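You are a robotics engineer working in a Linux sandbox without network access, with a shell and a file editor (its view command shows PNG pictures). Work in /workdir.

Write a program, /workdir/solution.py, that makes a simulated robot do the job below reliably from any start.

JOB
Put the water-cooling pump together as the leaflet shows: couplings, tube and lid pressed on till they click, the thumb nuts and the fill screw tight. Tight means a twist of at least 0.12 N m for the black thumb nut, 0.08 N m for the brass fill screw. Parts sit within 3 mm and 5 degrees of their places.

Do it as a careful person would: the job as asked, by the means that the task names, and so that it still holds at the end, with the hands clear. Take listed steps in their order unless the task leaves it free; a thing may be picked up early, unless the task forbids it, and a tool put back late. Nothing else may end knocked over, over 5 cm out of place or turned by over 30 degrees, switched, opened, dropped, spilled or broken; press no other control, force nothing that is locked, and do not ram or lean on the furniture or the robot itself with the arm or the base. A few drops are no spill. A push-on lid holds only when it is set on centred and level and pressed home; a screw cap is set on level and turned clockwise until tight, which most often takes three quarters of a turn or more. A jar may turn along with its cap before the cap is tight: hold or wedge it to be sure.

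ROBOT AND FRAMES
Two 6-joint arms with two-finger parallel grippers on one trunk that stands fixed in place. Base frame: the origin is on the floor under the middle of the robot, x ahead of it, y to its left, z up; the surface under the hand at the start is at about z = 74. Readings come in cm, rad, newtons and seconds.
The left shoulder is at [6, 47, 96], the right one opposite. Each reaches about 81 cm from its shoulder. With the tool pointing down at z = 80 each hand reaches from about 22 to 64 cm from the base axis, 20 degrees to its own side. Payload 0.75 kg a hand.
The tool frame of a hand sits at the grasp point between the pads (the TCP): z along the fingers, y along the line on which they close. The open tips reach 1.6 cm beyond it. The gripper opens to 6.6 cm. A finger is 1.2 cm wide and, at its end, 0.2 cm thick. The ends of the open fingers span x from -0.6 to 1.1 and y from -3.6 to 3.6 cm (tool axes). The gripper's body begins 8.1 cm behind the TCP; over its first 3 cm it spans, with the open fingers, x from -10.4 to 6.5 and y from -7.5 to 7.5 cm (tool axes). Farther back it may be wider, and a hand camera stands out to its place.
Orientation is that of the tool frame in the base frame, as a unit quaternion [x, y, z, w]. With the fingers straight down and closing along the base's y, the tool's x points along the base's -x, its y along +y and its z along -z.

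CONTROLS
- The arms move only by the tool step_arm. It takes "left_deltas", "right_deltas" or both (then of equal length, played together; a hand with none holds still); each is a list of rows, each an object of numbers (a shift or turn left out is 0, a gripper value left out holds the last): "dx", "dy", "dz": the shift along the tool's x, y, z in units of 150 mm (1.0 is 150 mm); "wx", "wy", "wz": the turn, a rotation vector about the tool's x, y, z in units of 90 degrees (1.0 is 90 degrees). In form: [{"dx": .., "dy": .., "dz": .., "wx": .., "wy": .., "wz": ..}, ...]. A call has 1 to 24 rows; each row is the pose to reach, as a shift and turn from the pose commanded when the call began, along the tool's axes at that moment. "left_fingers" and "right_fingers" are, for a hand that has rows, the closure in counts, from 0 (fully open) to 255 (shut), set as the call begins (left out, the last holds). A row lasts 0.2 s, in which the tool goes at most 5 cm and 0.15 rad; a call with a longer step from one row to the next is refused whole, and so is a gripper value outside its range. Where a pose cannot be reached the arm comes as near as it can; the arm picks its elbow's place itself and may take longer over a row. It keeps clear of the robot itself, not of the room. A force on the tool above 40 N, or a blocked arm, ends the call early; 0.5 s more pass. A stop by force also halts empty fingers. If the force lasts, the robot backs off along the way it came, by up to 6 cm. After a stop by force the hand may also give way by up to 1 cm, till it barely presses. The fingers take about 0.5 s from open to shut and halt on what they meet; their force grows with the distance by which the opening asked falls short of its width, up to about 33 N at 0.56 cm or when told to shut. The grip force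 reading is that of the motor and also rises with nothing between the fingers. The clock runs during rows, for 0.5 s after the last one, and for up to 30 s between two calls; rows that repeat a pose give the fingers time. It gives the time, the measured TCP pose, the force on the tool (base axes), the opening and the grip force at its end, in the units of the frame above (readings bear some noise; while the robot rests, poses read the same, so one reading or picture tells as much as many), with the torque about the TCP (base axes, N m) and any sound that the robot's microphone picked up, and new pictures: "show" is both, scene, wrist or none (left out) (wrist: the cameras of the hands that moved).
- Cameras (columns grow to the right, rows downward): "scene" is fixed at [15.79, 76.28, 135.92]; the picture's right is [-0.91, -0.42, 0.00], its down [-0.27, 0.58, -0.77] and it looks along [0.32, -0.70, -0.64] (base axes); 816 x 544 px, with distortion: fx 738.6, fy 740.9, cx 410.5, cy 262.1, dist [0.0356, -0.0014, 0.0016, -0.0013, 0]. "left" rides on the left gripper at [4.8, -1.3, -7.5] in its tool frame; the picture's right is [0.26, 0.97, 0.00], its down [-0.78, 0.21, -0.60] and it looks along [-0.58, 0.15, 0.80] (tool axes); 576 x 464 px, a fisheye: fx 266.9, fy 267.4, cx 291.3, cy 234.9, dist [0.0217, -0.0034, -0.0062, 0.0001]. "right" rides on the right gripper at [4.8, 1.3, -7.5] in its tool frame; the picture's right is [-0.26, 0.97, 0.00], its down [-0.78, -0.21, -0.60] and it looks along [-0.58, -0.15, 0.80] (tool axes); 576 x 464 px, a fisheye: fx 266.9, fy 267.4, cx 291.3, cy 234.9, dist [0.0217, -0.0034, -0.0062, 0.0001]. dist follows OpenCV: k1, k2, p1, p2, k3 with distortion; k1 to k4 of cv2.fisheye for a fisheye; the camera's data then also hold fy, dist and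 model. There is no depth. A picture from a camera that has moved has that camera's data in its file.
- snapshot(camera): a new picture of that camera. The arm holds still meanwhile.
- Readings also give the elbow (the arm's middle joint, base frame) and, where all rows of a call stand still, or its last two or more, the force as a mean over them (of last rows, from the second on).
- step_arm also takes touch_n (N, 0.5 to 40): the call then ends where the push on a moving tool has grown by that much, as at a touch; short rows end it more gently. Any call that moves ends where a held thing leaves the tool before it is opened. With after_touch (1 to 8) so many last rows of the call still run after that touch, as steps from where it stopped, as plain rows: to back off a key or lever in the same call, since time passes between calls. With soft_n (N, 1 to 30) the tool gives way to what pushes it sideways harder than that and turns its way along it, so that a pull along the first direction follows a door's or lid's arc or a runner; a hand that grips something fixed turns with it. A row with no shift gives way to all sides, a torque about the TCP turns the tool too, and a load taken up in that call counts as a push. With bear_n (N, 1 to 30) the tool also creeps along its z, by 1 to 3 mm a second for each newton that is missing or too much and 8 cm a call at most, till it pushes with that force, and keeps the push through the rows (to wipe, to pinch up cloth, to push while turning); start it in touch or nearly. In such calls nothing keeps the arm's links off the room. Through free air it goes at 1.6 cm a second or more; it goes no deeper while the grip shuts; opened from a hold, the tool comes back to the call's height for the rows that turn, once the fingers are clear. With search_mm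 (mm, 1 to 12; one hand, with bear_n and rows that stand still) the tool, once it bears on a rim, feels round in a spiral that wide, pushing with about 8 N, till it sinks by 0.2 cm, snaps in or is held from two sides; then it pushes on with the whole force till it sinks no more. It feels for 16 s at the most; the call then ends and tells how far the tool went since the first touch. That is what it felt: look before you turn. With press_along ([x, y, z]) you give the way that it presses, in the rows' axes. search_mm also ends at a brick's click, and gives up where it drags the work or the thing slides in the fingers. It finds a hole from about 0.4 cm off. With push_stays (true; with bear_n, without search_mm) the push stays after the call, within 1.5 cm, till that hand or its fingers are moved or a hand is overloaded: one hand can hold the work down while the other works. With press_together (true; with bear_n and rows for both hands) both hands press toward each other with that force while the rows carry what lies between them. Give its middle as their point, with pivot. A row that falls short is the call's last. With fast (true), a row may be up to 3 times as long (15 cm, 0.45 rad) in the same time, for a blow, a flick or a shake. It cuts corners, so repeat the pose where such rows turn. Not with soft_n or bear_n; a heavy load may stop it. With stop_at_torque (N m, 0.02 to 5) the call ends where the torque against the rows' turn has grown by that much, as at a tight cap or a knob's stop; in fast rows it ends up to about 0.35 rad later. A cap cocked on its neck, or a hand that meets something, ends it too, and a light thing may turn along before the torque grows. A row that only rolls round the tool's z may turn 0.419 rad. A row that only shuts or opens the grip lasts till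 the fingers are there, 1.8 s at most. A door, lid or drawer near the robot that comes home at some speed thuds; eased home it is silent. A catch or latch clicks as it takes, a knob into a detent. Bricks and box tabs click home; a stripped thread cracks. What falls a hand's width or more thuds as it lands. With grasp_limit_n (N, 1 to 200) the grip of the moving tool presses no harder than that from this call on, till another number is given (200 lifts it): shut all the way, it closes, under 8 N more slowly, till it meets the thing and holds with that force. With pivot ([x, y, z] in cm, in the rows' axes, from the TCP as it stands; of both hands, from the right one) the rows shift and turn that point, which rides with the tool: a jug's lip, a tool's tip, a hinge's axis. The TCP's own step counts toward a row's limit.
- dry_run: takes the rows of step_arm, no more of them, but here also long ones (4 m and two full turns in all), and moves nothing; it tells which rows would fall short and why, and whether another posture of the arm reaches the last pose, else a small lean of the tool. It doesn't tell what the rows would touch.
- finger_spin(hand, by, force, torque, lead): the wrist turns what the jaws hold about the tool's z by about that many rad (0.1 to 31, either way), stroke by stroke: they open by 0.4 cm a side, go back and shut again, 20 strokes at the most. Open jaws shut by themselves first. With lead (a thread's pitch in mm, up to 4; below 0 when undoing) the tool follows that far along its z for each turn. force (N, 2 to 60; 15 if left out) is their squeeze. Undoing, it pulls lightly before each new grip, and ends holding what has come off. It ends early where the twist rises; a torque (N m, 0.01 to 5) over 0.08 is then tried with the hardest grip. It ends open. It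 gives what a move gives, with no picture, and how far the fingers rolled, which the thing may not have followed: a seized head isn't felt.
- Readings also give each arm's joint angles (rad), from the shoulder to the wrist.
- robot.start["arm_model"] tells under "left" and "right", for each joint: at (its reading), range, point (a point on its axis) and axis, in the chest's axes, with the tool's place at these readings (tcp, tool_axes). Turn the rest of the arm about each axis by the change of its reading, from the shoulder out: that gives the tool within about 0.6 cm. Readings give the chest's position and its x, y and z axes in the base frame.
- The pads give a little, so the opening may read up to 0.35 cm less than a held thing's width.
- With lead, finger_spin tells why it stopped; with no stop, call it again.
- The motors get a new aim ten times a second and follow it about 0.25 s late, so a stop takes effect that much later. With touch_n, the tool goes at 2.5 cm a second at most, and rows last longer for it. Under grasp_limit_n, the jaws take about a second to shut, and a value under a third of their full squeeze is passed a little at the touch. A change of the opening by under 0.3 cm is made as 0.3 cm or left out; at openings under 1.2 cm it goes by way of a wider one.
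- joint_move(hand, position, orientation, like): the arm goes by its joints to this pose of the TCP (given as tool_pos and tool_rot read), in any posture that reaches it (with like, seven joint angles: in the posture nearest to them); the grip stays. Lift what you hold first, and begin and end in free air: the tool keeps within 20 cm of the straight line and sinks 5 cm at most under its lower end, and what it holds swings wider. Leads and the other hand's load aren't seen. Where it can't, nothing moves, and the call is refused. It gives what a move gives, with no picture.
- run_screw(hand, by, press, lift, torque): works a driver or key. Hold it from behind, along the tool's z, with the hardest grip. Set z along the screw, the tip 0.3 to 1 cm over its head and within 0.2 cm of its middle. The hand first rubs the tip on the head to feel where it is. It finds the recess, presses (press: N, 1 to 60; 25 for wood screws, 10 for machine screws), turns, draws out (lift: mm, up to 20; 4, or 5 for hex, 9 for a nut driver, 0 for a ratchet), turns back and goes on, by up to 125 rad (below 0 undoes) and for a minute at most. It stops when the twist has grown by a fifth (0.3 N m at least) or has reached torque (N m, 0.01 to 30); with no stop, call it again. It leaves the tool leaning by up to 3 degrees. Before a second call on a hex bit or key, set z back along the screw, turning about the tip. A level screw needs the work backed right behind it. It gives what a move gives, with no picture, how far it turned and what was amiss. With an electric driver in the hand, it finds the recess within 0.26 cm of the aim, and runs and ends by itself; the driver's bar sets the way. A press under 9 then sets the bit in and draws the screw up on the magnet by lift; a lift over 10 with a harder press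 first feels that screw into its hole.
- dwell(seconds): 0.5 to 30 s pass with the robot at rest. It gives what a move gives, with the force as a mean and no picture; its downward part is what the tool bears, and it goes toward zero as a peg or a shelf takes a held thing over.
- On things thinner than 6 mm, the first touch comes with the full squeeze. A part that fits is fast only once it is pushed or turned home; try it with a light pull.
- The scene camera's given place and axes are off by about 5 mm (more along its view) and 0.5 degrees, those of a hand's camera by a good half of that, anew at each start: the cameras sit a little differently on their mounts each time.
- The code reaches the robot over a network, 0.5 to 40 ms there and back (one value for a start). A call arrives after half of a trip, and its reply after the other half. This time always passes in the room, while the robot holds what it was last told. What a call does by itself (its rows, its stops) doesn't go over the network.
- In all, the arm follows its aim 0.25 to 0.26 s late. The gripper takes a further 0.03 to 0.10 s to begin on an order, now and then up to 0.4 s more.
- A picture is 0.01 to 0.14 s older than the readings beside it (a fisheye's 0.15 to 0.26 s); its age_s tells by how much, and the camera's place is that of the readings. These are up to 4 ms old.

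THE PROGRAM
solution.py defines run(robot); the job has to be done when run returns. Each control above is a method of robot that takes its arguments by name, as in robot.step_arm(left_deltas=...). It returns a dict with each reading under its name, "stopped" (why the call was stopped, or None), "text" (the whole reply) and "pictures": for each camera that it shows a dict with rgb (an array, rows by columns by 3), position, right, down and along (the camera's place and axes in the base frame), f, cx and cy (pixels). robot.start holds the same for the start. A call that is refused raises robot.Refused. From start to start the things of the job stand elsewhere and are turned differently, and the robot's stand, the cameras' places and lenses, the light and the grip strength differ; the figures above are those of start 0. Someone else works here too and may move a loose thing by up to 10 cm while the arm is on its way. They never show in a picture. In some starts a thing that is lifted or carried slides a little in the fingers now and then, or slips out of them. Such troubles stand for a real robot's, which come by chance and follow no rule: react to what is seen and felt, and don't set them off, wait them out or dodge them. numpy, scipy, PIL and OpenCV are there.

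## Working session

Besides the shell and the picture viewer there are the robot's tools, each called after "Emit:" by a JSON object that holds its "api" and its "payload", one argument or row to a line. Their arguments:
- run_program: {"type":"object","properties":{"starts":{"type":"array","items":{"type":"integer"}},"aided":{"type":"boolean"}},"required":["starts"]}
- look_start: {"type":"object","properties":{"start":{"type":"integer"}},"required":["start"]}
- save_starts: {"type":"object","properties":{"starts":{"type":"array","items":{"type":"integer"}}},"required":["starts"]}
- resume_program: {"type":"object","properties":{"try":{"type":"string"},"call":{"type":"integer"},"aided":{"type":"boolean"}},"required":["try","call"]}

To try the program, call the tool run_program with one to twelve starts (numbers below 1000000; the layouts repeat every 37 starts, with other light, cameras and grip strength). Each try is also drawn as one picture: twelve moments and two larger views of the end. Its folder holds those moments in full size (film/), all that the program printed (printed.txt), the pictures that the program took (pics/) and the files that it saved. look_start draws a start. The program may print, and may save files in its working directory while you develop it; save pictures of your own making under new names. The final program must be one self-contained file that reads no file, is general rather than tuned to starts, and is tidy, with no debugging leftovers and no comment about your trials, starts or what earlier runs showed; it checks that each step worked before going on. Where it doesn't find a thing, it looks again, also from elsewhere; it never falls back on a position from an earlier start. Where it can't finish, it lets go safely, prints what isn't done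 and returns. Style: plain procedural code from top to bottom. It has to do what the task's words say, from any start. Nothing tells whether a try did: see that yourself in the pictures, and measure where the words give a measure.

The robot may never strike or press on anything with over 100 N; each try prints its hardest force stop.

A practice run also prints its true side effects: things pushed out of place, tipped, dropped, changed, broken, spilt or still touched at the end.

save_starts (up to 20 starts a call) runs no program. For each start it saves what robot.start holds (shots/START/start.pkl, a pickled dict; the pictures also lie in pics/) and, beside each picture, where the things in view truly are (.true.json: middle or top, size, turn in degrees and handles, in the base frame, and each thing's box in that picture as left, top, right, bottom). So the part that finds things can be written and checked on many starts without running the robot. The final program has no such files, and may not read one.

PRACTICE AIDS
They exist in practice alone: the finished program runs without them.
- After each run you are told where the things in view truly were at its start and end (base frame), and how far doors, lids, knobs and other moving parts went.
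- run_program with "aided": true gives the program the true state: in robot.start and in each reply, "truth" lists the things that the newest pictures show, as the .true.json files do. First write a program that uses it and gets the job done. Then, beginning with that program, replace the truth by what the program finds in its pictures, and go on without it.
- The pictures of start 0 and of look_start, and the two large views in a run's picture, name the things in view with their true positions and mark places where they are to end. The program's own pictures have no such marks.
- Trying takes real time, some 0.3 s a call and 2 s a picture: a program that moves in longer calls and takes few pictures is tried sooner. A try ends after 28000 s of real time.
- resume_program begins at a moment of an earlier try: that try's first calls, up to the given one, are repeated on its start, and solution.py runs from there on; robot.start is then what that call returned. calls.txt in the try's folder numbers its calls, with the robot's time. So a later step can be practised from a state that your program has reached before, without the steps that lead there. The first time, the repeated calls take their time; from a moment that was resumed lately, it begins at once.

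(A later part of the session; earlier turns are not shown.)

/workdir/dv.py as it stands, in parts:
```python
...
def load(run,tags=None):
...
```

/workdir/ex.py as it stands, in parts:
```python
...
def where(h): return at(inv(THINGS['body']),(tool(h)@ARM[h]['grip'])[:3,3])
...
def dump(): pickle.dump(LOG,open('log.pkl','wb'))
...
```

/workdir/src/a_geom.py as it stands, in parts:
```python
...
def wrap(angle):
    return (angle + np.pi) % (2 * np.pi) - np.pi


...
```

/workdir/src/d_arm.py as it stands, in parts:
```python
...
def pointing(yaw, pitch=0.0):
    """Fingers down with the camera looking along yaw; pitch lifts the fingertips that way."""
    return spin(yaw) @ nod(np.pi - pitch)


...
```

```bash
cd /workdir; cat src/h_handle.py src/i_job.py ex.py dv.py
```

```text
# ---------------------------------------------------------------- handling things

def open_to(hand, width):
    return play(hand, [ARM[hand]["aim"]] * 2, **{hand + "_fingers": int(np.clip(38.2 * (6.6 - width), 0, 255))})


def shut(hand, force):
    return play(hand, [ARM[hand]["aim"]] * 3, **{hand + "_fingers": 255}, grasp_limit_n=force)


def settle(hand, T, tolerance=0.1, tries=3):
    """Moves to T until the readings show the tool within the tolerance. Returns what is left."""
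    for _ in range(tries):
        move(hand, T, 1.2)
        miss = norm(gap(T, tool(hand))[:3] * [1, 1, 0.7])
        if miss < tolerance:
            break
    return miss


def rise(hand, height, pace=1.5):
    """Lifts the tool straight up, as far as the arm reaches."""
    for up in np.arange(height, 0.3, -1.0):
        if joints_for(hand, shifted(tool(hand), up * Z), 0.01) is not None:
            return move(hand, shifted(tool(hand), up * Z), pace)


def loaded_points(hand):
    """The points of the gripper and of what it holds, in the tool frame."""
    arm = ARM[hand]
    points = hand_points(round(arm["width"], 1))
    if not arm["held"]:
        return points
    load = thing_points(arm["held"])
    return np.vstack([points, np.c_[at(arm["grip"], load[:, :3]), load[:, 3]]])


def leg_room(hand, A, B, arc, world, points):
    """The least gap around the hand on its way from A to B."""
    count = int(max(norm(gap(A, B)[:3]) / 1.5, np.abs(backward(hand, A) - backward(hand, B)).max() / 0.12)) + 2
    least = 2.0
    for share in np.linspace(0, 1, count):
        T = between(hand, A, B, share, arc)
        if not clear_of_trunk(T, points):
            return -1.0
        least = min(least, room(world, T, points), above_table(T, points))
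    return least


def lifted(hand, T, z):
    """The reachable pose at height z that is nearest to being straight over T."""
    for back in (0, 2, 4, 7, 10, 14):
        U = shifted(T, max(0, z - T[2, 3]) * Z - back * way(radial(hand, T[:3, 3])))
        if joints_for(hand, U) is not None:
            return U


def route(hand, start, goal, world, points):
    """The lowest clear way between two poses: its least gap, and its legs as (pose, arc)."""
    ends = min(1.2, *(min(room(world, T, points), above_table(T, points)) - 0.1 for T in (start, goal)))
    best = (-9.0, [(goal, True)])
    for z in max(start[2, 3], goal[2, 3]) + np.array([0, 2, 4, 7, 10, 14, 18, 23]):
        A, B = lifted(hand, start, z), lifted(hand, goal, z)
        if A is None or B is None:
            continue
        far = norm(gap(A, B)[:2]) > 1.5 or norm(gap(A, B)[3:]) > 0.15
        least = min(leg_room(hand, A, B, True, world, points) + (0 if far else 1.2 - ends),
                    leg_room(hand, start, A, False, world, points) + 1.2 - ends,
                    leg_room(hand, B, goal, False, world, points) + 1.2 - ends)
        best = max(best, (least, [(A, False), (B, True), (goal, False)]), key=lambda b: b[0])
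        if least >= 1.2:
            break
    return best


def home(hand):
    return frame((27, 43 if hand == "left" else -43, 103), pointing(0))


def travel(hand, goal, pace=3.5):
    """Takes the hand to a pose by a clear way, with the other hand out of it."""
    if norm(tool(other(hand))[:3, 3] - home(other(hand))[:3, 3]) > 4 and STATE.get("busy") != hand:
        STATE["busy"] = other(hand)
        travel(other(hand), home(other(hand)))
    STATE["busy"] = hand
    world, points = scenery(ARM[hand]["held"]), loaded_points(hand)
    least, legs = route(hand, tool(hand), goal, world, points)
    if least < 1.2:
        via = frame(ARM[hand]["shoulder"] + 40 * way(0.6 * radial(hand, goal[:3, 3])) + 4 * Z, pointing(0))
        first, second = route(hand, tool(hand), via, world, points), route(hand, via, goal, world, points)
        if min(first[0], second[0]) > least:
            least, legs = min(first[0], second[0]), first[1] + second[1]
    if least < 0:
        raise Mishap("there is no clear way")
    for T, arc in legs:
        if norm(gap(tool(hand), T) * [1, 1, 1, 10, 10, 10]) > 0.5:
            move(hand, T, pace if arc else 0.7 * pace, arc=arc)


def top_of(name, T):
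    return at(T, thing_points(name)[:, :3])[:, 2].max()


def view_over(hand, name, T):
    """A pose near grasp T from which the camera sees the thing well."""
    clear = top_of(name, THINGS[name]) - at(T, [0.35, 0, 1.6])[2]
    world, tilted = scenery(), T[2, 0] < -0.4
    for back, up in ((3 * tilted, 2.5), (3 * tilted, 1.5), (0, 2.5), (0, 1.2), (0, 0.6)):
        U = shifted(T, (clear + up) * Z - back * T[:3, 2])
        if strain(hand, U, 6.6, world, 0) < np.inf:
            return U
    return shifted(T, 2.5 * Z)


def check_place(pic, name, reach):
    """Updates the pose of a resting thing from a close picture. False if it isn't there."""
    P = THINGS[name]
    spread = (0.6, 0.06, 0.006 if stance(P) else 0.02, 0.12)
    T, score, count, _ = refit(pic, name, P, spread, reach)
    note("check", name, score, count, gap(P, T))
    if score > 0.55 and count > 15:
        THINGS[name] = T
    return score > 0.55 and count > 15


def check_grip(hand, pic, loose=1.0):
    """Updates the pose of the held thing in the fingers from a picture."""
    arm = ARM[hand]
    name, T = arm["held"], tool(hand)
    if abs(arm["width"] - WIDTHS[kind(name)]) > (0.25 if name == "ring" else 0.5):
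        arm["held"] = None
        THINGS.pop(name)
        raise Mishap("the %s is not in the fingers" % name)
    turn = np.kron(np.eye(2), T[:3, :3])
    cov = turn @ np.diag(np.array([0.2, 0.04, 0.12, 0.015, 0.08, 0.04]) * loose) ** 2 @ turn.T
    centre = at(THINGS[name], arm["point"]) if name != "ring" else at(T, [0.3, 0, 1.5])
    P, score, count, _ = fit(pic, shape_of(name), THINGS[name], (THINGS[name], centre, cov), reaches=(8, 4, 2))
    note("grip", name, score, count, gap(arm["grip"], inv(T) @ P), arm["width"])
    if score > 0.5:
        arm["grip"], THINGS[name] = inv(T) @ P, P
    return score


def grasp_at(name, plan):
    """Looks at a thing from close by and closes the fingers on it as planned."""
    hand, T, before = plan["hand"], plan["tool"], THINGS[name]
    arm, grip = ARM[hand], inv(T) @ before
    if arm["width"] < 6.4:
        open_to(hand, 6.6)
    travel(hand, view_over(hand, name, T))
    pic = look(hand)
    if not check_place(pic, name, 25):
        THINGS.pop(name)
        raise Mishap("the %s is not where it was" % name)
    show(pic, name)
    T = THINGS[name] @ inv(grip)
    if norm(gap(before, THINGS[name])[:3]) > 1.5 or joints_for(hand, T, 0.01) is None:
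        raise Mishap("the %s lies elsewhere" % name)
    if plan["opening"] < 6.4:
        open_to(hand, plan["opening"])
    clear = top_of(name, THINGS[name]) - at(T, [0.35, 0, 1.6])[2] + 0.8
    settle(hand, shifted(T, min(clear, tool(hand)[2, 3] - T[2, 3]) * Z), 0.2, 2)
    miss = settle(hand, T, 0.12)
    arm["grip"], arm["point"] = squared(name, inv(tool(hand)) @ THINGS[name], plan["point"]), plan["point"]
    shut(hand, GRIPS[kind(name)][4])
    note("took", name, miss, arm["width"])
    arm["held"] = name


def take(name, plan):
    grasp_at(name, plan)
    rise(plan["hand"], 3.0)
    pic = look(plan["hand"])
    check_grip(plan["hand"], pic)
    show(pic, name)


def holding(hand, P):
    """The tool pose that holds the held thing at P."""
    return P @ inv(ARM[hand]["grip"])


def release(hand, width, up):
    arm = ARM[hand]
    THINGS[arm["held"]] = tool(hand) @ arm["grip"]
    arm["held"] = None
    play(hand, [arm["q"] - SAG])
    open_to(hand, width)
    rise(hand, up)


def set_down(hand, P):
    """Puts the held thing on the table at about P and sees how it has come to rest."""
    name = ARM[hand]["held"]
    travel(hand, shifted(holding(hand, P), 2.0 * Z))
    check_grip(hand, look(hand))
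    settle(hand, shifted(holding(hand, P), 0.5 * Z), 0.3, 2)
    move(hand, shifted(tool(hand), (holding(hand, P)[2, 3] - 0.08 - tool(hand)[2, 3]) * Z), 0.5)
    T = tool(hand)
    note("down", name, gap(P, T @ ARM[hand]["grip"]))
    release(hand, GRIPS[kind(name)][3], 2.0)
    THINGS[name] = resting(name, P[:3, :3], middle(name))
    rise(hand, top_of(name, THINGS[name]) + 1.0 - at(tool(hand), [0.35, 0, 1.6])[2])
    open_to(hand, 6.6)
    move(hand, view_over(hand, name, T), 2.0)
    pic = look(hand)
    show(pic, name)
    if not check_place(pic, name, 12):
        THINGS.pop(name)
        raise Mishap("the %s did not stay where it was put" % name)


def first_possible(plans):
    return next((plan for plan in plans if arm_gets_there(plan["hand"], plan["tool"])), None)


def relay(name, keep_off=()):
    """Puts a part, or else what keeps the hand from it, on a better spot."""
    plan = first_possible(relay_plans(name, keep_off))
    if plan is None and in_the_way(name):
        P = THINGS[name]
        keep_off = [*keep_off, ([drum(12, -6, 6, "clear")], inv(frame(middle(name, P))), middle(name, P), 9.0)]
        name = in_the_way(name)
        plan = first_possible(relay_plans(name, keep_off))
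    if plan is None:
        raise Mishap("the %s can't be grasped" % name)
    note("relay", name, plan["hand"], plan["tool"][:3, 3], plan["pitch"], plan["skew"], plan["place"][:3, 3])
    take(name, plan)
    set_down(plan["hand"], plan["place"])


def bring(name):
    """Gets a part upright into a hand that can mount it, by way of the table where needed."""
    for _ in range(6):
        plan = first_possible(mounting_plans(name, THINGS[name], scenery(), {}))
        if plan:
            note("bring", name, plan["hand"], plan["tool"][:3, 3])
            take(name, plan)
            return plan["hand"]
        relay(name)
    raise Mishap("the %s does not get to the pump" % name)


def slide_pump(plan):
    """Draws the pump, which is too heavy to carry, over the mat."""
    hand = plan["hand"]
    grasp_at("body", plan)
    start, goal = tool(hand), holding(hand, plan["place"])
    goal[2, 3] = start[2, 3] + 0.5
    move(hand, shifted(start, 0.5 * Z), 0.5)
    move(hand, goal, 1.0)
    note("slid", gap(goal, tool(hand)), ARM[hand]["force"])
    release(hand, 6.6, 0)
    THINGS["body"] = frame(np.r_[THINGS["body"][:2, 3], TABLE], spin(heading(THINGS["body"][:3, 0])))
    rise(hand, top_of("body", THINGS["body"]) + 3 - at(tool(hand), [0.35, 0, 1.6])[2])
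    if not check_place(look(hand), "body", 25):
        THINGS.pop("body")
        raise Mishap("the pump is not where it was drawn to")


def place_pump(must):
    """Moves the pump to where the hands can work on it from above, if that is needed or pays."""
    for _ in range(12):
        plan = first_possible(pump_plans(must or pump_cost(THINGS["body"]) == np.inf))
        if plan is None:
            return
        note("pump", plan["hand"], plan["pitch"], plan["place"][:3, 3], plan["blockers"], plan["cost"])
        if not plan["blockers"]:
            return slide_pump(plan)
        shape = SHAPES["body"]
        swept = [(shape, inv(T), T[:3, 3], 11.0) for T in slide_path(THINGS["body"], plan["place"])[::-2]]
        STATE["pump goal"] = plan["place"]
        try:
            relay(plan["blockers"][0], swept)
        finally:
            del STATE["pump goal"]

# ---------------------------------------------------------------- mounting

def check_pump(pic, reach):
    """Updates the pump's pose from a picture. False if it isn't where it was."""
    B = THINGS["body"]
    T, score, count, _ = refit(pic, "body", B, (0.4, 0.04, 0.003, 0.03), reach)
    note("pump", score, count, gap(B, T))
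    if score > 0.55 and count > 30:
        THINGS["body"] = T
    return score > 0.55 and count > 30


def offset(hand, name):
    """How far the held part is from its seat, in the pump's axes."""
    return at(inv(THINGS["body"]), (tool(hand) @ ARM[hand]["grip"])[:3, 3]) - SEATS[name]


def line_up(name, hand, height, tolerance, tries=3):
    """Brings the held part to this height over its seat, centred by what the camera shows."""
    arm = ARM[hand]
    poses = seat_poses(name, hand, arm["grip"], scenery(name))
    pose = next((p["pose"] for p in poses[:8] if arm_gets_there(hand, holding(hand, p["pose"]))), None)
    if pose is None:
        raise Mishap("the hand can't reach the seat of the %s" % name)
    local = inv(THINGS["body"]) @ pose

    def over(up):
        return shifted(holding(hand, THINGS["body"] @ local), up * Z)

    travel(hand, over(HOVER[kind(name)] + 1.2))
    pic = look(hand)
    check_grip(hand, pic)
    if not check_pump(pic, 12):
        THINGS.pop("body")
        raise Mishap("the pump is not where it was")
    for _ in range(tries):
        settle(hand, over(height), 0.8 * tolerance)
        pic = look(hand)
        check_grip(hand, pic, 0.4)
        check_pump(pic, 0)
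        note("lined", offset(hand, name))
        if norm(offset(hand, name)[:2]) < tolerance:
            break
    show(pic, name, "body")


def sink(hand, depth, pace=0.5):
    return move(hand, shifted(tool(hand), -depth * Z), pace)
from dv import *
import os
PICS=[];N=[0];TRUTH={}
_call=call
def call(control,**a):
    r=_call(control,**a);N[0]+=1;STATE['t']=r.get('t',STATE.get('t'));STATE['r']=r
    if r.get('truth'): TRUTH['now']=r['truth']
    extra=[l for l in r['text'].split('\n') if l and not l.startswith(('t:','left_','right_','chest','left joints','right joints','truth','stops so far'))]
    if control!='snapshot' and (extra or r['stopped']): print('   >',N[0],control,[x[:130] for x in extra] or r['stopped'])
    return r
import dv;dv.call=call
KIND={'pump body':'body','orange impeller':'impeller','red seal ring':'ring','white pump top':'top','blue strainer':'strainer','black thumb nut':'nut','chrome hose coupling':'coupling','clear reservoir tube':'tube','black reservoir lid':'lid','brass fill screw':'screw','fitting holder':'fitting holder','seal holder':'seal holder'}
def from_truth(L):
    out={}
    for t in L:
        k=KIND.get(t['name'])
        if not k: continue
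        n=k
        if k in('nut','coupling'): n=f"{k} {1+sum(kind(x)==k for x in out)}"
        if t['tilt']<45: T=frame(t['centre'][:2]+[75.33 if k=='ring' else 74],spin(t['yaw']*DEG))
        else:
            R=align(Z,way((t['yaw']+(90 if k=='tube' else 0))*DEG));T=frame(t['centre']-R@bounds(SHAPES[k])[0],R)
        out[n]=T
    return out
def rel(kinds):
    L=TRUTH['now'];b=[t for t in L if t['name']=='pump body']
    if b: TRUTH['b']=b[0]
    B=truth_pose(TRUTH['b'])
    for t in L:
        if KIND.get(t['name']) in kinds:
            p=at(inv(B),t['centre'])
            if norm(p[:2])<10: print('   truth',t['name'],p[:2],np.array(t['foot_top_z'])-74,'tilt',t['tilt'],'size',t['size'],'dyaw',t['yaw']-TRUTH['b']['yaw'],'body',TRUTH['b']['centre'],TRUTH['b']['yaw'])
def keep(pic,names,label,crop=300):
    im=draw(pic,[(shape_of(n),THINGS[n]) for n in names],z=1.5,crop=None)
    im=im[:480,110:750].copy();cv2.putText(im,label,(5,15),0,.5,(0,255,255),1)
    cv2.imwrite(f'k{len(PICS):02d}.jpg',im);PICS.append(label)
def checkpoint(name):
    print('CHECKPOINT',name,N[0],STATE['t'])
    os.makedirs('/workdir/ck',exist_ok=True)
    pickle.dump((ARM,THINGS,MOUNTED,SIGHTINGS,N,TRUTH),open(f"/workdir/ck/{STATE['t']:.1f}_{forward('left',ARM['left']['q'])[0,3]:.2f}.pkl",'wb'))
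def begin(robot):
    STATE['robot']=robot;STATE['t']=robot.start['t']
    if robot.start['t']>0:
        f=min(glob.glob('/workdir/ck/*.pkl'),key=lambda f:np.abs(np.array(os.path.basename(f)[:-4].split('_'),float)-[robot.start['t'],robot.start['left_tool_pos'][0]])@[1,10]);print(f)
        for a,b in zip((ARM,THINGS,MOUNTED,SIGHTINGS,N,TRUTH),pickle.load(open(f,'rb'))):
            a.clear();a.update(b) if isinstance(a,dict) else a.extend(b)
        return False
    for h in HANDS: read_arm_model(robot.start,h)
    read(robot.start)
    for h in HANDS:
        ARM[h]['aim']=ARM[h]['q']-SAG;s,M=find_mount(h,robot.start['pictures'][h]);ARM[h]['mount']=ARM[h]['seen mount']=M;print(h,'mount',s)
    THINGS.update(from_truth(robot.start['truth']));TRUTH['now']=robot.start['truth'];TRUTH['b']=[t for t in TRUTH['now'] if 'body' in t['name']][0]
    return True
def calibrate(h):
    c=THINGS['body'][:3,3];pics=[];move(other(h),frame((28,-45 if h=='left' else 45,102),pointing(0)))
    for yaw,pitch,z in((0,0,94),(70,0,91),(-70,0,91),(-30,25,92),(30,25,92),(0,-15,91)):
        a=radial(h,c)+yaw*DEG
        for back in np.arange(0,30,2.):
            T=frame(np.r_[(c-way(a)*(3+pitch*.25)-way(radial(h,c))*back)[:2],z],pointing(a,pitch*DEG))
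            if joints_for(h,T,.08) is not None: break
        move(h,T);pics.append(look(h))
    for it in range(2):
        S=[s for s in SIGHTINGS if s[0]!=h]
        for pic in pics:
            pic['T']=forward(h,pic['q']+ARM[h]['zero'])@ARM[h]['mount']
            for n in('body','top','fitting holder','seal holder','impeller','lid'):
                if n not in THINGS or not is_free(pic,project(pic,middle(n))[None])[0]: continue
                T,s,k,cov=refit(pic,n,THINGS[n],(2,1,.06,.08),45 if it==0 else 9)
                if s>.6 and k>25: S.append(sighting(pic,n,T,cov))
        THINGS.update(adjust(S,THINGS,[x for x in HANDS if any(s[0]==x for s in S)]));print(len(S),'zero',ARM[h]['zero']/DEG)
    SIGHTINGS[:]=S
def closure(w): return int(np.clip((6.6-w)/6.6*255*.99,0,255))
def grip(h,w,**o):
    return play(h,[ARM[h]['aim']]*3,**{h+'_fingers':closure(w) if w else 255},**o)
def settle(h,T,tol=.06,tries=4,pace=1.):
    for i in range(tries):
        move(h,T,pace);e=gap(T,tool(h))
        if norm(e[:2])<tol and abs(e[2])<2*tol: break
    return i+1,e[:3]*10
def travel(h,T,z=None):
    z=z or max(87,T[2,3]);T0=tool(h)
    if T0[2,3]<z-.5: move(h,shifted(T0,(z-T0[2,3])*Z),2)
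    move(h,shifted(T,(z-T[2,3])*Z))
    if T[2,3]<z-.1: move(h,T,2)
def pick(h,n,tip,yaw,w,force,xoff=0.,local=(0,0),side=0):
    a=ARM[h]
    def goal(): R=pointing(yaw);return frame(at(THINGS[n],(*local,tip+1.6))-R[:,0]*xoff+R[:,1]*side,R)
    top=bounds(shape_of(n))[0][2]*2
    travel(h,shifted(goal(),(top-tip+2.5)*Z));grip(h,w)
    pic=look(h);T,s,k,_=refit(pic,n,THINGS[n],(.8,.05,.01,.1),25)
    if s<.55:
        C=[v for m,v in from_truth(TRUTH['now']).items() if kind(m)==kind(n)];THINGS[n]=min(C,key=lambda v:norm(v[:3,3]-THINGS[n][:3,3]));print('MOVED',n,THINGS[n][:3,3])
        travel(h,shifted(goal(),(top-tip+2.5)*Z));pic=look(h);T,s,k,_=refit(pic,n,THINGS[n],(.8,.05,.01,.1),30);assert s>.55
    print(n,'before grasp',round(s,2),k,gap(THINGS[n],T));THINGS[n]=T;keep(pic,[n],'pre '+n)
    print(' settle',settle(h,shifted(goal(),(top-tip+.4)*Z),.1,2),settle(h,goal(),.1,4))
    G=inv(tool(h))@THINGS[n];r=grip(h,0,grasp_limit_n=force);print(' width',a['width'],r[h+'_finger_force'],'grip',G[:3,3])
    G[1,3]-=at(G,(*local,0))[1]+side;a['held'],a['grip']=n,G
    move(h,shifted(tool(h),4*Z),1.5);inhand(h,look(h))
def inhand(h,pic):
    a=ARM[h];n=a['held'];T,s,k,_=refit(pic,n,THINGS[n],(.15,.05,.03,.03),6)
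    d=inv(tool(h))@T;print(' in hand',round(s,2),k,d[:3,3],'d',gap(a['grip'],d),'w',a['width'])
    if s>.5: a['grip']=d;THINGS[n]=T
    keep(pic,[n,'body'],'held '+n);assert a['width']>.2 and s>.3
def seat_tool(h,seat,yaw):
    a=ARM[h];B=THINGS['body'];G=a['grip']
    if a['held']=='top': R=B[:3,:3]@G[:3,:3].T
    else: R=pointing(yaw);R=align(R@G[:3,2],Z)@R
    return frame(at(B,seat)-R@G[:3,3],R)
def hover(h,seat,yaw,above):
    travel(h,shifted(seat_tool(h,seat,yaw),(above+1.2)*Z),max(88,seat_tool(h,seat,yaw)[2,3]+above+2));pic=look(h)
    T,s,k,_=refit(pic,'body',THINGS['body'],(.4,.1,.006,.03),9);print(' pump',round(s,2),k,gap(THINGS['body'],T))
    if s>.5: THINGS['body']=T
    inhand(h,pic)
def where(h): return at(inv(THINGS['body']),(tool(h)@ARM[h]['grip'])[:3,3])
def lower(h,seat,yaw,zs,off=(0,0,0)):
    print(' settle',settle(h,shifted(seat_tool(h,seat,yaw),zs[0]*Z+off)))
    for z in zs[1:]:
        move(h,shifted(seat_tool(h,seat,yaw),z*Z+off),.4,free=False);print('  aim',z,'at',where(h)-seat,'F',ARM[h]['force'],'w',ARM[h]['width'])
def let_go(h,w,up=4):
    a=ARM[h];n=a['held'];THINGS[n]=tool(h)@a['grip'];play(h,[a['q']-SAG]);grip(h,w);a['held']=None
    move(h,shifted(tool(h),up*Z),1);pic=look(h);keep(pic,[n,'body'],'let go '+n);rel([kind(n)]);return pic
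def mount(n,seat): MOUNTED[n]=np.array(seat,float);THINGS.pop(n)
def near_yaw(h,p,yaws): return min(yaws,key=lambda y:abs(wrap(y-radial(h,p))))
def aim_at(h,seat,yaw,above,tol=.06,tries=4):
    for i in range(tries):
        settle(h,shifted(seat_tool(h,seat,yaw),above*Z),tol,3);pic=look(h);a=ARM[h];n=a['held']
        T,s,k,_=refit(pic,'body',THINGS['body'],(.3,.03,.003,.02),6)
        if s>.5: THINGS['body']=T
        T2,s2,k2,_=refit(pic,n,THINGS[n],(.15,.03,.02,.03),4)
        if s2>.5: a['grip']=inv(tool(h))@T2;THINGS[n]=T2
        e=where(h)-seat;print('  aim_at',round(s,2),k,round(s2,2),k2,'off',e)
        if norm(e[:2])<tol: break
    keep(pic,[n,'body'],'aim '+n)
def down(h,d,pace=.5,**o):
    r=move(h,shifted(tool(h),-d*Z),pace,**o);return r
def still(h,n=3,**o):
    a=ARM[h];r=call('step_arm',**{h+'_deltas':[{}]*n},**o);a['aim']=a['q'].copy();return r
def roll(h,to,rate=.41,hold=0,**o):
    a=ARM[h];by=to-a['aim'][5];k=int(abs(by)/rate)+1
    r=call('step_arm',**{h+'_deltas':[{'wz':float(by*min(i+1,k)/k/(np.pi/2))} for i in range(k+hold)]},**o)
    a['aim']=a['aim']+np.r_[0,0,0,0,0,by]
    if r['stopped']: a['aim']=a['q'].copy()
    return r
def snap(): call('snapshot',camera='scene')
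def force_ck(robot,prefix,n):
    STATE['robot']=robot;STATE['t']=robot.start['t']
    for a,b in zip((ARM,THINGS,MOUNTED,SIGHTINGS,N,TRUTH),pickle.load(open(glob.glob(f'/workdir/ck/{prefix}*')[0],'rb'))):
        a.clear();a.update(b) if isinstance(a,dict) else a.extend(b)
    read(robot.start);N[0]=n
    for h in HANDS: ARM[h]['aim']=ARM[h]['q']-SAG
def tnut(k='nut'):
    L=TRUTH['now'];b=[t for t in L if t['name']=='pump body']
    if b: TRUTH['b']=b[0]
    b=TRUTH['b'];t=min([t for t in L if KIND.get(t['name'])==k],key=lambda t:norm(np.array(t['centre'][:2])-tool('left')[:2,3]+[1,.4]))
    return t['yaw']-b['yaw'],b['yaw'],t['foot_top_z'][0]
import dv as _dv
LOG=[]
def note(*a): print(f"{N[0]:4d}",*[round(float(x),2) if isinstance(x,(float,np.floating)) else x for x in a])
def show(pic,*names):
    names=[n for n in names if n in THINGS];keep(pic,names,' '.join(names)+f' {N[0]}')
_dv.note=note;_dv.show=show
_call2=call
def call(control,**a):
    r=_call2(control,**a);return r
_play=_dv.play
def play(h,aims,**o):
    r=_play(h,aims,**o);LOG.append((h,ARM[h]['q'].copy(),ARM[h]['aim'].copy(),r[h+'_wrist_force'],r[h+'_moment'],ARM[h]['held']));return r
_dv.play=play
settle=_dv.settle;travel=_dv.travel
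def dump(): pickle.dump(LOG,open('log.pkl','wb'))
def renumber():
    pass
def fix_truth():
    import dv
    g=getattr(dv,'_gauge',np.zeros(3))
def refind(n):
    C=[v for m,v in from_truth(TRUTH['now']).items() if kind(m)==kind(n)]
    C=[v for v in C if all(norm(v[:2,3]-T[:2,3])>2 for m,T in THINGS.items() if kind(m)==kind(n))]
    h=STATE['busy'];THINGS[n]=min(C,key=lambda v:norm(v[:3,3]-tool(h)[:3,3]));print('REFOUND',n,THINGS[n][:3,3])
def tbring(n):
    for i in range(4):
        try: return bring(n)
        except Mishap as e:
            print('MISHAP',e)
            if n not in THINGS: refind(n)
def rough_mat():
    c=THINGS['fitting holder'][:3,3] if 'fitting holder' in THINGS else np.array([40,-18])
    p=np.array([T[:3,3] for T in THINGS.values()])
    STATE['mat']=[(np.array([1.,0]),p[:,0].min()-3),(np.array([0,1.]),c[1]-17),(np.array([0,-1.]),-(c[1]+58)),(np.array([-1.,0]),-(c[0]+19))]
def leave(h,n,w,up):
    release(h,w,up);pic=look(h);P=THINGS[n];T,s,k,_=refit(pic,n,frame(at(THINGS['body'],SEATS[n]),align(P[:3,2],Z)@P[:3,:3]),(.3,.2,.06,.02));THINGS[n]=T
    note('left',n,s,k,at(inv(THINGS['body']),T[:3,3])-SEATS[n],T[:3,2]);show(pic,n,'body');rel([kind(n)]);mount(n,SEATS[n]);checkpoint(n)
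import glob,pickle,sys,time
for f in sorted(glob.glob('/workdir/src/[a-y]_*.py')): exec(compile(open(f).read(),f,'exec'))
np.set_printoptions(suppress=True,precision=2,linewidth=200)
def draw(pic,items,z=2,gamma=.7,crop=None):
    im=(255*(pic['rgb'][...,::-1]/255.)**gamma).astype(np.uint8)
    im=cv2.resize(im,None,fx=z,fy=z,interpolation=cv2.INTER_CUBIC)
    allp=[]
    for k,(sh,T) in enumerate(items):
        e=edges(pic,sh,T,[it for j,it in enumerate(items) if j!=k])
        for u in e['pixels']: cv2.circle(im,tuple(((u+.5)*z-.5).round().astype(int)),1 if z>2 else 0,(255,0,255) if k==0 else (0,255,255),-1)
        allp.append(e['pixels'])
    if crop:
        c=allp[0].mean(0) if len(allp[0]) else np.array([288,200]);im=cv2.getRectSubPix(im,(int(crop*z),int(crop*z)),tuple(map(float,c*z)))
    return im
def sheet(ims,n,name='v/a.png'):
    ims=list(ims)
    while len(ims)%n: ims.append(ims[0]*0)
    cv2.imwrite(name,np.vstack([np.hstack(ims[i:i+n]) for i in range(0,len(ims),n)]))
def tool_of(r,h): return frame(r[h+'_tool_pos'],Rotation.from_quat(r[h+'_tool_rot']).as_matrix())
def mount_of(pic,tool,w):
    cov=np.diag([.25,.25,.25,.005,.005,.005])**2
    T=slide(pic,finger_edges(w),tool,20)[1]
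    T,s,n,_=fit(pic,finger_edges(w),T,(tool,pic['T'][:3,3],cov),reaches=(8,4,2))
    return inv(T)@pic['T'],s
def load(run,tags=None):
    D=pickle.load(open(f'runs/{run}/log.pkl','rb'));M={};out=[]
    for h in ('left','right'):
        c=[mount_of(prepare(r['pictures'][h]),tool_of(r,h),6.6) for r in [D['start']]+[e['r'] for e in D['log'] if h in e['r'].get('pictures',{}) and e['r'].get(h+'_gripper_width',0)>6.5][:5]]
        M[h]=max(c,key=lambda x:x[1])[0]
    for e in D['log']:
        h=e['hand']
        if h in e['r'].get('pictures',{}) and (tags is None or any(t in (e['tag'] or '') for t in tags)):
            e['shot']=e['r']['pictures'][h];e['mount']=M[h];e['start']=D['start'];e['run']=run;out.append(e)
    return out
def pic_of(e):
    pic=prepare(e['shot']);hide_fingers(pic,pic['T']@inv(e['mount']),e['r'][e['hand']+'_gripper_width']);return pic
def bundle(model,P,keys,items,iters=4,intr=False,minscore=.55):
    # items: dict(e,T,cov,[others],[centre])
    groups=sorted({(i['e']['run'],i['e']['hand']) for i in items}) if intr else []
    I={g:np.zeros(3) for g in groups};nk=len(keys);N=nk+3*len(groups)+1
    for it in range(iters):
        A=np.eye(N)*10;A[nk:-1,nk:-1]*=.002;bb=np.zeros(N);sc=[];rs=[];sh=model(P)
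        for i in items:
            pic=pic_of(i['e']);g=(i['e']['run'],i['e']['hand'])
            if intr: pic['f']+=I[g][0];pic['fy']+=I[g][0];pic['cx']+=I[g][1];pic['cy']+=I[g][2]
            ot=i.get('others',())
            if 'prior' not in i:
                i['prior']=(i['T'],i['T'][:3,3],i['cov']);i['T']=slide(pic,sh,i['T'],i.get('reach',30),ot)[1]
            T,s,n,_=fit(pic,sh,i['T'],i['prior'],ot,reaches=(7,4,2) if it<2 else (3,2));i['T']=T;i['score']=s;sc.append(s)
            if s<minscore*(.6 if it<2 else 1): continue
            eye=pic['T'][:3,3];step=3*norm(T[:3,3]-eye)/pic['f'];le=at(inv(T),eye)
            e=edges(pic,sh,T,ot);L0=outline(sh,le,step)[0];idx=np.abs(e['local'][:,None]-L0).sum(2).argmin(1)
            u,off,wt=measure(pic,e,T,4 if it<2 else 2);pts=at(T,e['local'])
            slope=np.stack([((project(pic,pts+.01*a)-u)*e['normal']).sum(1)/.01 for a in(X,Y,Z)],1)
            Jp=np.zeros((len(u),N))
            for j,k in enumerate(keys):
                L1=outline(model({**P,k:P[k]+1e-6}),le,step)[0]
                if len(L1)==len(L0): Jp[:,j]=(((L1-L0)[idx]@T[:3,:3].T)*slope).sum(1)/1e-6
            Jp[np.abs(Jp)>500]=0
            if intr:
                j=nk+3*groups.index(g);Jp[:,j]=((u-[pic['cx'],pic['cy']])*e['normal']).sum(1)/pic['f'];Jp[:,j+1:j+3]=e['normal']
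            Jp[:,-1]=np.sign(e['step'][:,0])*(e['gloss']==0)*(1 if intr else 0)
            Jm=np.c_[slope,np.cross(pts-T[:3,3],slope),Jp];wt=wt/(1+(off/(2 if it<2 else .8))**2)**2;rs.append(np.sqrt((wt*off**2).sum()/wt.sum()))
            wt*=min(1,60/wt.sum())/.36
            H=(Jm.T*wt)@Jm;gg=(Jm.T*wt)@off;S=np.linalg.inv(i['cov']);H[:6,:6]+=S;gg[:6]+=S@gap(T,i['prior'][0])
            K=H[6:,:6]@np.linalg.inv(H[:6,:6]);A+=H[6:,6:]-K@H[:6,6:];bb+=gg[6:]-K@gg[:6]
        dp=np.linalg.solve(A,bb)
        for k,v in zip(keys,dp):P[k]=round(float(P[k]+v),3)
        for j,g in enumerate(groups): I[g]+=dp[nk+3*j:nk+3*j+3]
        if it in(0,iters-2,iters-1): print(P,np.round([np.mean(sc),np.min(sc),np.mean(rs),dp[-1]],2),len(rs))
    if intr: print(I)
    return P
RUNS=[f'005_start{s}' for s in (0,2,7,27)]
def truth_pose(t): return frame(t['centre'][:2]+[74],rot(Z*t['yaw']*DEG))
```

```bash
cd /workdir; cat solution.py; python3 -c "
import pickle,re
D=pickle.load(open('runs/025_start7/probe.pkl','rb'));print(len(D))
for d in D[:6]: print(d)
"
```

```text
import sys,re; sys.path.insert(0,'/workdir')
from ex import *
def run(robot):
    begin(robot);out=[];rng=np.random.default_rng(0)
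    for h in HANDS:
        a=ARM[h];s=1 if h=='left' else -1
        move(h,frame((32,20*s,92),pointing(0)));base=forward(h,a['aim'])
        for i in range(260):
            y=s*rng.uniform(-12,45);z=rng.choice([75.2,76,78,81,85]);yaw=rng.uniform(-np.pi,np.pi);p=rng.choice([0,0,0,-38,20,50])*DEG
            R=pointing(yaw,p);xs=np.arange(36,16,-1.);Q=[backward(h,frame((x,y,z),R)) for x in xs]
            ok=[joints_for(h,forward(h,q+a['zero'])) is not None for q in Q]
            if not any(ok): continue
            Q=[q for q,o in zip(Q,ok) if o];xs=xs[ok]
            if np.abs(np.diff(Q,axis=0)).max(initial=0)>1: continue
            pre=list(np.linspace(a['aim'],Q[0],5)[1:-1])
            try: t=robot.dry_run(**{h+'_deltas':[row(base,forward(h,q)) for q in pre+Q]})['text']
            except robot.Refused as e: print('ref',e);continue
            out.append((h,xs,y,z,yaw,p,t))
        move(h,home(h))
    pickle.dump(out,open('probe.pkl','wb'))
    for o in out[:8]: print(o[2:6],o[6][:500])
464
('left', array([36., 35., 34., 33., 32., 31., 30., 29., 28., 27., 26., 25., 24.,
       23., 22., 21., 20., 19., 18., 17.]), 24.306816177322894, np.float64(78.0), -2.8841484100105235, np.float64(0.0), "left hand would fall short: row 19, 20, 21, 22, 23 (row 19: the arm would meet the robot's body; short by 0.5 cm and 0.0 rad; no clear posture reaches the last pose from here)")
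('left', array([36., 35., 34., 33., 32., 31., 30., 29., 28., 27., 26., 25., 24.,
       23., 22., 21., 20., 19., 18., 17.]), 22.57823921872925, np.float64(85.0), 0.27410390540137985, np.float64(0.3490658503988659), "left hand would fall short: row 22, 23 (row 22: the arm would meet the robot's body; short by 0.6 cm and 0.0 rad; no clear posture reaches the last pose from here; it does with the tool turned by [0.244, 0.07, 0.087] rad about the base axes)")
('left', array([36., 35., 34., 33., 32., 31., 30., 29., 28., 27., 26., 25., 24.,
       23., 22., 21., 20., 19., 18.]), 41.299128155902785, np.float64(76.0), -3.1243861495570098, np.float64(0.3490658503988659), "left hand would fall short: row 19, 20, 21, 22 (row 19: the arm would meet the robot's body; short by 1.2 cm and 0.0 rad; no clear posture reaches the last pose from here; it does with the tool turned by [0.0, 0.262, 0.0] rad about the base axes)")
('left', array([36., 35., 34., 33., 32., 31., 30., 29., 28., 27., 26., 25., 24.,
       23., 22.]), 36.872043765491455, np.float64(78.0), 1.4429677267223928, np.float64(0.0), "left hand would fall short: row 17, 18 (row 17: the arm would meet the robot's body; short by 0.6 cm and 0.0 rad; no clear posture reaches the last pose from here; it does with the tool turned by [-0.314, 0.419, 0.0] rad about the base axes)")
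('left', array([36., 35., 34., 33., 32., 31., 30., 29., 28., 27., 26., 25., 24.,
       23., 22., 21., 20., 19., 18., 17.]), -1.9876296256541366, np.float64(75.2), 0.2605085298868297, np.float64(0.8726646259971648), "left hand would fall short: row 9, 10, 11, 12, 13, 14, 15, 16, 17, 18, 19, 20, 21, 22, 23 (row 9: the arm would meet the robot's body; short by 0.4 cm and 0.0 rad; no clear posture reaches the last pose from here)")
('left', array([36., 35., 34., 33., 32., 31., 30., 29., 28., 27., 26., 25., 24.,
       23., 22., 21., 20., 19., 18., 17.]), 5.083577760630934, np.float64(78.0), -2.9636549119444626, np.float64(0.0), "left hand would fall short: row 20, 21, 22, 23 (row 20: the arm would meet the robot's body; short by 1.0 cm and 0.0 rad; no clear posture reaches the last pose from here)")
```

```bash
cd /workdir; cat > an21.py <<'E'
from dv import *
import re
D=pickle.load(open('runs/025_start7/probe.pkl','rb'))
rows=[]
for h,xs,y,z,yaw,p,t in D:
    m=re.search(r"\(row (\d+): ([^;]*); short by ([\d.]+) cm",t)
    if not m: rows.append((h,y,z,yaw,p,None,xs[-1]));continue
    k=int(m[1])-4
    if 'body' not in m[2] or k<0: print('skip',h,round(y),z,round(yaw,1),round(p,1),m[0],xs[0]);continue
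    rows.append((h,y,z,yaw,p,xs[k]+min(float(m[3]),1.) if k>0 else xs[k]+float(m[3]),k))
pickle.dump(rows,open('trunk.pkl','wb'))
import matplotlib;matplotlib.use('Agg');import matplotlib.pyplot as plt
f,ax=plt.subplots(4,2,figsize=(14,13))
for i,p in enumerate((0,20,50,-38)):
    R=[r for r in rows if abs(r[4]/DEG-p)<1 and r[5]]
    s=np.array([1 if r[0]=='left' else -1 for r in R])
    if not R: continue
    ax[i,0].scatter([wrap(r[3])/DEG for r in R]*s,[r[5] for r in R],c=[r[2] for r in R],cmap='jet');ax[i,0].set_title(f'pitch {p} vs yaw');ax[i,0].grid()
    ax[i,1].scatter([r[1] for r in R]*s,[r[5] for r in R],c=[r[2] for r in R],cmap='jet');ax[i,1].set_title('vs y');ax[i,1].grid()
plt.tight_layout();plt.savefig('v/a.png',dpi=70)
E
python3 an21.py | tail -20
```

```text
skip right -33 75.2 -2.9 0.0 (row 4: joint 6 at its end (1 is at the shoulder); short by 0.2 cm 36.0
skip right -4 75.2 -3.0 0.3 (row 4: joint 6 at its end (1 is at the shoulder); short by 1.0 cm 36.0
skip right -6 76.0 -2.5 0.0 (row 4: joint 6 at its end (1 is at the shoulder); short by 0.5 cm 36.0
skip right -34 78.0 -2.8 0.0 (row 4: joint 6 at its end (1 is at the shoulder); short by 0.2 cm 30.0
skip right -22 85.0 -2.8 0.0 (row 4: joint 6 at its end (1 is at the shoulder); short by 0.2 cm 36.0
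skip right -30 78.0 -2.6 0.0 (row 4: joint 6 at its end (1 is at the shoulder); short by 0.2 cm 27.0
skip right -22 76.0 -3.1 -0.7 (row 4: joint 6 at its end (1 is at the shoulder); short by 1.6 cm 36.0
skip right -25 85.0 -2.8 0.3 (row 4: joint 6 at its end (1 is at the shoulder); short by 0.1 cm 36.0
skip right -23 75.2 -2.8 0.9 (row 4: joint 6 at its end (1 is at the shoulder); short by 0.2 cm 36.0
skip right 2 81.0 -2.3 0.0 (row 4: joint 6 at its end (1 is at the shoulder); short by 0.4 cm 36.0
skip right -33 81.0 -2.8 0.0 (row 4: joint 6 at its end (1 is at the shoulder); short by 0.1 cm 33.0
skip right -7 75.2 -2.5 -0.7 (row 4: joint 6 at its end (1 is at the shoulder); short by 1.0 cm 36.0
skip right -9 81.0 -2.6 0.0 (row 4: joint 6 at its end (1 is at the shoulder); short by 0.3 cm 36.0
skip right 9 75.2 -2.6 0.0 (row 4: joint 6 at its end (1 is at the shoulder); short by 1.5 cm 25.0
skip right -2 81.0 -2.9 0.0 (row 4: joint 6 at its end (1 is at the shoulder); short by 0.9 cm 36.0
skip right -7 85.0 -2.8 -0.7 (row 4: joint 6 at its end (1 is at the shoulder); short by 1.0 cm 36.0
skip right -2 75.2 -2.9 0.9 (row 4: joint 2 at its end (1 is at the shoulder); short by 1.8 cm 21.0
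skip right 4 76.0 -3.0 0.0 (row 4: joint 6 at its end (1 is at the shoulder); short by 1.4 cm 36.0
skip right -27 81.0 -2.6 0.9 (row 4: joint 6 at its end (1 is at the shoulder); short by 0.2 cm 22.0
skip right 9 78.0 -3.1 -0.7 (row 4: joint 6 at its end (1 is at the shoulder); short by 2.0 cm 36.0Traceback (most recent call last):
  File "/workdir/an21.py", line 12, in <module>
    import matplotlib;matplotlib.use('Agg');import matplotlib.pyplot as plt
    ^^^^^^^^^^^^^^^^^
ModuleNotFoundError: No module named 'matplotlib'
```

```bash
cd /workdir; cat > an22.py <<'E'
from dv import *
rows=pickle.load(open('trunk.pkl','rb'))
for p in (0,20,50,-38):
    print('pitch',p)
    for z in (75.2,76,78,81,85):
        R=[r for r in rows if abs(r[4]/DEG-p)<1 and r[2]==z]
        S=lambda r:(1 if r[0]=='left' else -1)
        R.sort(key=lambda r:abs(r[3]))
        print(' z',z,' '.join(f"[{r[3]*S(r)/DEG:.0f},{r[1]*S(r):.0f}:{'<%d'%r[6] if r[5] is None else '%.1f'%r[5]}]" for r in R))
E
python3 an22.py
```

```text
pitch 0
 z 75.2 [-22,25:23.5] [40,22:23.4] [41,24:23.5] [-42,33:23.6] [43,31:23.8] [45,-5:23.6] [45,20:23.8] [45,2:23.9] [-51,20:24.0] [55,19:24.5] [-58,43:<25] [-63,36:24.7] [-64,-7:24.6] [65,41:24.9] [73,39:25.0] [-74,10:24.9] [75,-7:25.0] [78,-4:25.0] [-79,-5:25.0] [82,41:<25] [85,22:25.0] [93,42:<25] [94,20:25.0] [-96,20:25.0] [101,17:25.0] [110,37:25.0] [-120,42:<25] [-122,-11:25.5] [131,40:25.0] [-155,7:22.4] [-169,21:21.0] [-179,6:20.0]
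 z 76 [3,38:<23] [4,42:<25] [-8,36:23.0] [12,20:22.5] [-19,33:23.0] [-22,3:22.0] [-26,-9:22.5] [-37,16:23.0] [-38,29:23.0] [41,19:23.5] [44,39:<24] [-44,36:23.6] [48,22:23.8] [-49,23:23.8] [-53,29:23.8] [-61,26:23.9] [65,13:24.0] [-65,-3:24.0] [-68,23:24.0] [-70,6:24.0] [76,26:23.8] [83,15:23.6] [84,15:23.5] [-94,39:24.9] [-96,35:24.8] [-97,24:23.6] [104,24:23.9] [-108,9:23.9] [-113,43:<25] [-114,-11:25.0] [-117,28:24.5] [-130,35:24.0] [-135,39:<24] [148,43:26.7] [149,38:<27] [-156,38:<23] [-174,3:20.6] [-174,8:20.8] [-177,-2:20.4]
 z 78 [-3,4:20.4] [-18,7:21.6] [-24,-4:22.0] [-24,-3:22.0] [-25,-9:22.0] [-26,-8:22.0] [-32,13:22.9] [33,9:23.0] [-38,19:23.0] [-39,22:23.0] [-48,15:23.7] [-59,38:24.0] [59,12:23.9] [-60,36:24.0] [65,33:24.0] [68,-7:23.9] [-71,22:23.9] [73,25:23.8] [77,20:23.8] [-77,18:23.8] [-79,8:23.6] [-80,11:23.6] [83,37:23.6] [88,-8:23.0] [90,25:23.4] [95,32:23.6] [98,21:23.5] [-102,9:23.6] [-115,40:<24] [-117,43:<25] [-122,44:<25] [-125,3:23.6] [129,44:<25] [-131,34:23.6] [-132,35:23.6] [-148,27:22.9] [-165,24:21.5] [-170,5:21.0]
 z 81 [-2,6:19.0] [3,29:19.4] [9,21:19.8] [15,9:20.0] [16,20:20.4] [19,43:<24] [25,42:<24] [27,-8:20.8] [32,31:21.4] [-33,22:21.5] [37,26:21.7] [-37,40:<23] [-38,-6:21.5] [51,-2:22.0] [54,5:22.0] [58,22:22.5] [59,37:22.7] [-64,-2:22.5] [-74,32:22.8] [-75,45:<25] [84,36:22.8] [85,-3:22.4] [-91,31:22.5] [92,17:22.5] [-93,20:22.5] [94,10:22.4] [-109,-7:22.5] [-111,-11:22.4] [-111,14:22.6] [113,24:22.6] [-113,36:22.8] [-114,45:<25] [-118,10:22.5] [119,35:22.7] [-120,-10:22.0] [-124,15:22.4] [-126,39:<23] [-128,-7:22.0] [-128,32:22.4] [131,42:<24] [-131,27:22.0] [-133,31:22.0] [-138,23:21.8] [-154,28:21.0] [-155,8:20.9] [-157,-2:20.6] [-161,33:20.6] [165,44:<25] [-173,40:<23] [180,29:18.9]
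 z 85 [-0,29:<17] [-3,-5:<17] [6,37:<20] [-8,-4:<17] [12,-5:<17] [-14,-11:<17] [-17,-3:<17] [-20,35:<19] [26,40:<22] [26,42:<22] [-27,31:<17] [27,-2:<17] [-34,39:<21] [39,36:<19] [-39,8:<17] [-39,21:<17] [-41,41:<22] [-44,-2:<17] [46,-3:<17] [55,16:<17] [60,-11:<17] [60,-1:<17] [62,21:<17] [68,31:18.0] [-73,19:<17] [73,14:<17] [75,31:<17] [-83,-3:<17] [84,-1:<17] [86,40:<22] [89,36:20.6] [-92,42:<23] [96,28:<17] [-98,40:<22] [-99,7:<17] [-100,18:<17] [100,18:<17] [101,43:<23] [102,-8:<26] [105,19:<18] [-109,28:<17] [111,11:<25] [119,44:<23] [-121,41:<22] [-121,24:<17] [-124,36:20.0] [-124,35:19.8] [-125,3:<17] [-129,37:<20] [-133,-5:<17] [135,37:<20] [136,34:<23] [-147,11:<17] [-156,42:<23] [-165,18:<17] [-169,3:<17] [-180,-6:<17]
pitch 20
 z 75.2 [-9,2:26.0] [-13,11:26.4] [46,16:25.9] [-52,2:25.9] [53,-5:26.0] [60,40:26.0] [61,-4:26.3] [-65,-2:26.0] [-68,5:26.0] [-68,10:26.0] [-74,14:25.9] [81,5:25.5] [-102,17:24.5] [-104,-10:24.4] [-108,-8:24.0] [-118,33:23.6] [-120,26:23.4] [-152,14:21.0] [-172,-3:19.0]
 z 76 [0,13:26.0] [-15,26:26.4] [-16,4:26.0] [25,4:24.9] [37,41:<28] [54,44:<27] [60,38:25.9] [76,12:25.6] [-79,-5:25.4] [-82,-2:25.0] [-87,32:25.0] [92,36:24.9] [93,2:24.7] [-96,28:24.6] [108,28:23.6] [-110,-1:23.0] [117,41:23.4] [125,-4:24.7] [-127,22:22.5] [-127,21:22.7] [130,21:23.4] [-140,26:21.8] [-179,41:22.0]
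 z 78 [16,7:24.5] [22,28:24.5] [40,41:<27] [46,12:24.7] [-49,-3:24.8] [52,1:24.7] [55,37:24.9] [70,1:24.4] [-76,20:24.0] [-95,7:23.0] [106,40:23.0] [-113,22:23.0] [-116,40:<23]
 z 81 [2,40:<30] [31,25:22.4] [58,45:<27] [-61,21:23.4] [64,39:23.5] [65,15:23.0] [69,36:23.4] [-75,10:23.0] [-99,6:22.0] [-136,42:21.4]
 z 85 [9,15:18.0] [16,23:18.6] [35,-5:<17] [37,27:19.8] [37,15:17.8] [56,-5:<17] [77,12:<17] [-97,10:<17] [112,4:<31] [-118,15:20.0] [131,37:<21] [148,43:<20] [-174,-10:<17] [-178,-5:<17] [179,-1:<17]
pitch 50
 z 75.2 [-5,18:32.4] [-8,-9:31.8] [15,-2:31.4] [22,11:31.5] [37,30:30.0] [-84,6:<35] [-102,20:<24] [115,18:<29] [-128,22:21.0] [-149,12:19.6] [-164,11:18.5] [-166,6:18.5] [-169,41:<27]
 z 76 [-15,12:31.0] [-83,3:<36] [-87,-5:<30] [-92,27:<29] [-121,-1:21.4] [-129,13:21.0] [-130,30:20.9] [-151,12:19.7]
 z 78 [-0,13:27.8] [-26,15:29.1] [-30,12:29.3] [49,5:28.0] [-76,45:<27] [-86,38:<28] [89,43:25.0] [99,16:23.7] [100,44:23.6] [142,35:<34] [-156,-8:20.0] [-157,25:20.0]
 z 81 [-15,15:27.9] [-49,-1:26.2] [64,29:25.4] [-108,-1:21.7] [-134,39:21.0] [-149,16:20.4] [-159,2:20.0] [-171,4:19.0] [-175,41:<25]
 z 85 [-2,9:<17] [22,11:<17] [23,-1:<17] [27,29:18.0] [-52,5:<17] [-73,27:<29] [91,8:<17] [-134,32:20.4] [-140,17:<17] [-153,37:19.6] [-163,38:19.0] [-166,-6:<17] [-175,12:<17]
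pitch -38
 z 75.2 [14,45:18.9] [-41,20:20.8] [49,19:21.4] [-56,38:21.9] [-76,34:23.8] [-97,15:25.8] [-100,33:26.0] [104,-1:<28] [-136,2:30.4]
 z 76 [-8,35:18.9] [13,-2:19.0] [23,9:19.8] [27,38:20.0] [-52,39:21.6] [-55,7:22.0] [-63,31:22.5] [71,-3:23.0] [72,-12:23.4] [74,15:23.8] [83,5:24.5] [84,28:24.5] [96,9:<28] [-115,30:27.5] [-136,12:30.0] [-157,8:33.0]
 z 78 [44,38:21.0] [46,26:21.0] [-62,31:22.4] [-65,44:22.5] [85,-7:24.0] [91,44:25.0] [103,16:<30] [-112,19:26.6] [-144,7:31.6] [169,25:30.0]
 z 81 [-1,8:19.0] [30,26:20.8] [32,-11:20.9] [40,24:21.0] [-54,6:21.5] [58,23:21.6] [-58,27:21.7] [63,8:21.7] [-64,8:21.8] [99,42:<26] [104,14:<28] [117,29:<30] [-133,33:29.0] [-166,39:<34]
 z 85 [10,9:<17] [19,4:<17] [27,-10:<17] [40,19:<17] [40,29:<17] [46,-12:<17] [-68,29:<17] [-81,37:<17] [-88,37:<17] [-108,20:<17] [133,44:<32] [-140,17:<17] [-149,10:<17] [-152,42:<32] [-165,-3:<17]
```

```bash
cd /workdir; cat > an23.py <<'E'
from dv import *
from scipy.optimize import least_squares
rows=pickle.load(open('trunk.pkl','rb'))
Rs=np.array([pointing(r[3],r[4]) for r in rows]);zs=np.array([r[2] for r in rows])
lim=np.array([r[5] if r[5] else np.nan for r in rows]);ub=np.array([np.inf if r[5] else r[6] for r in rows]);ys=np.abs([r[1] for r in rows])
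ok=(ys<35)&((zs<84)|np.isnan(lim))
def pts(v):
    # frustum sections: (x0,x1,y,z)
    S=v[2:].reshape(-1,4);out=[]
    for a,b in zip(S[:-1],S[1:]):
        for k in np.linspace(0,1,9):
            x0,x1,y,z=a*(1-k)+b*k
            for t in np.linspace(0,1,5):
                out+=[(x0+(x1-x0)*t,y,z),(x0+(x1-x0)*t,-y,z),(x0,y*(2*t-1),z),(x1,y*(2*t-1),z)]
    return np.array(out)
def pred(v):
    P=np.einsum('nij,kj->nki',Rs,pts(v));h=P[...,2]+zs[:,None]-v[1]
    return (v[0]-P[...,0]-np.maximum(h,0)*4).max(1)
def res(v):
    p=pred(v);return np.r_[np.where(np.isnan(lim),np.maximum(p-ub,0),p-np.nan_to_num(lim))[ok],0.03*(v-v0)]
v0=np.array([17,86, -1,1,3.6,1.6, -2.4,2.8,6,-4.8, -3.4,3.4,7.5,-8.1, -3.4,3.4,7.5,-15.])
r=least_squares(res,v0,loss='soft_l1',f_scale=.3,diff_step=1e-2);v=r.x;print(v[:2],v[2:].reshape(-1,4));e=res(v)[:ok.sum()];print(np.percentile(e,[0,1,5,50,95,99,100]))
E
python3 an23.py
```

```text
[16.58 83.51] [[  0.08  -0.03  -0.37   2.57]
 [ -3.15   2.96   6.74  -4.03]
 [ -3.47   2.74   7.69  -8.07]
 [ -4.43   2.83   7.47 -15.18]]
[-3.72 -3.15 -1.6   0.    0.78  1.35  1.8 ]
```

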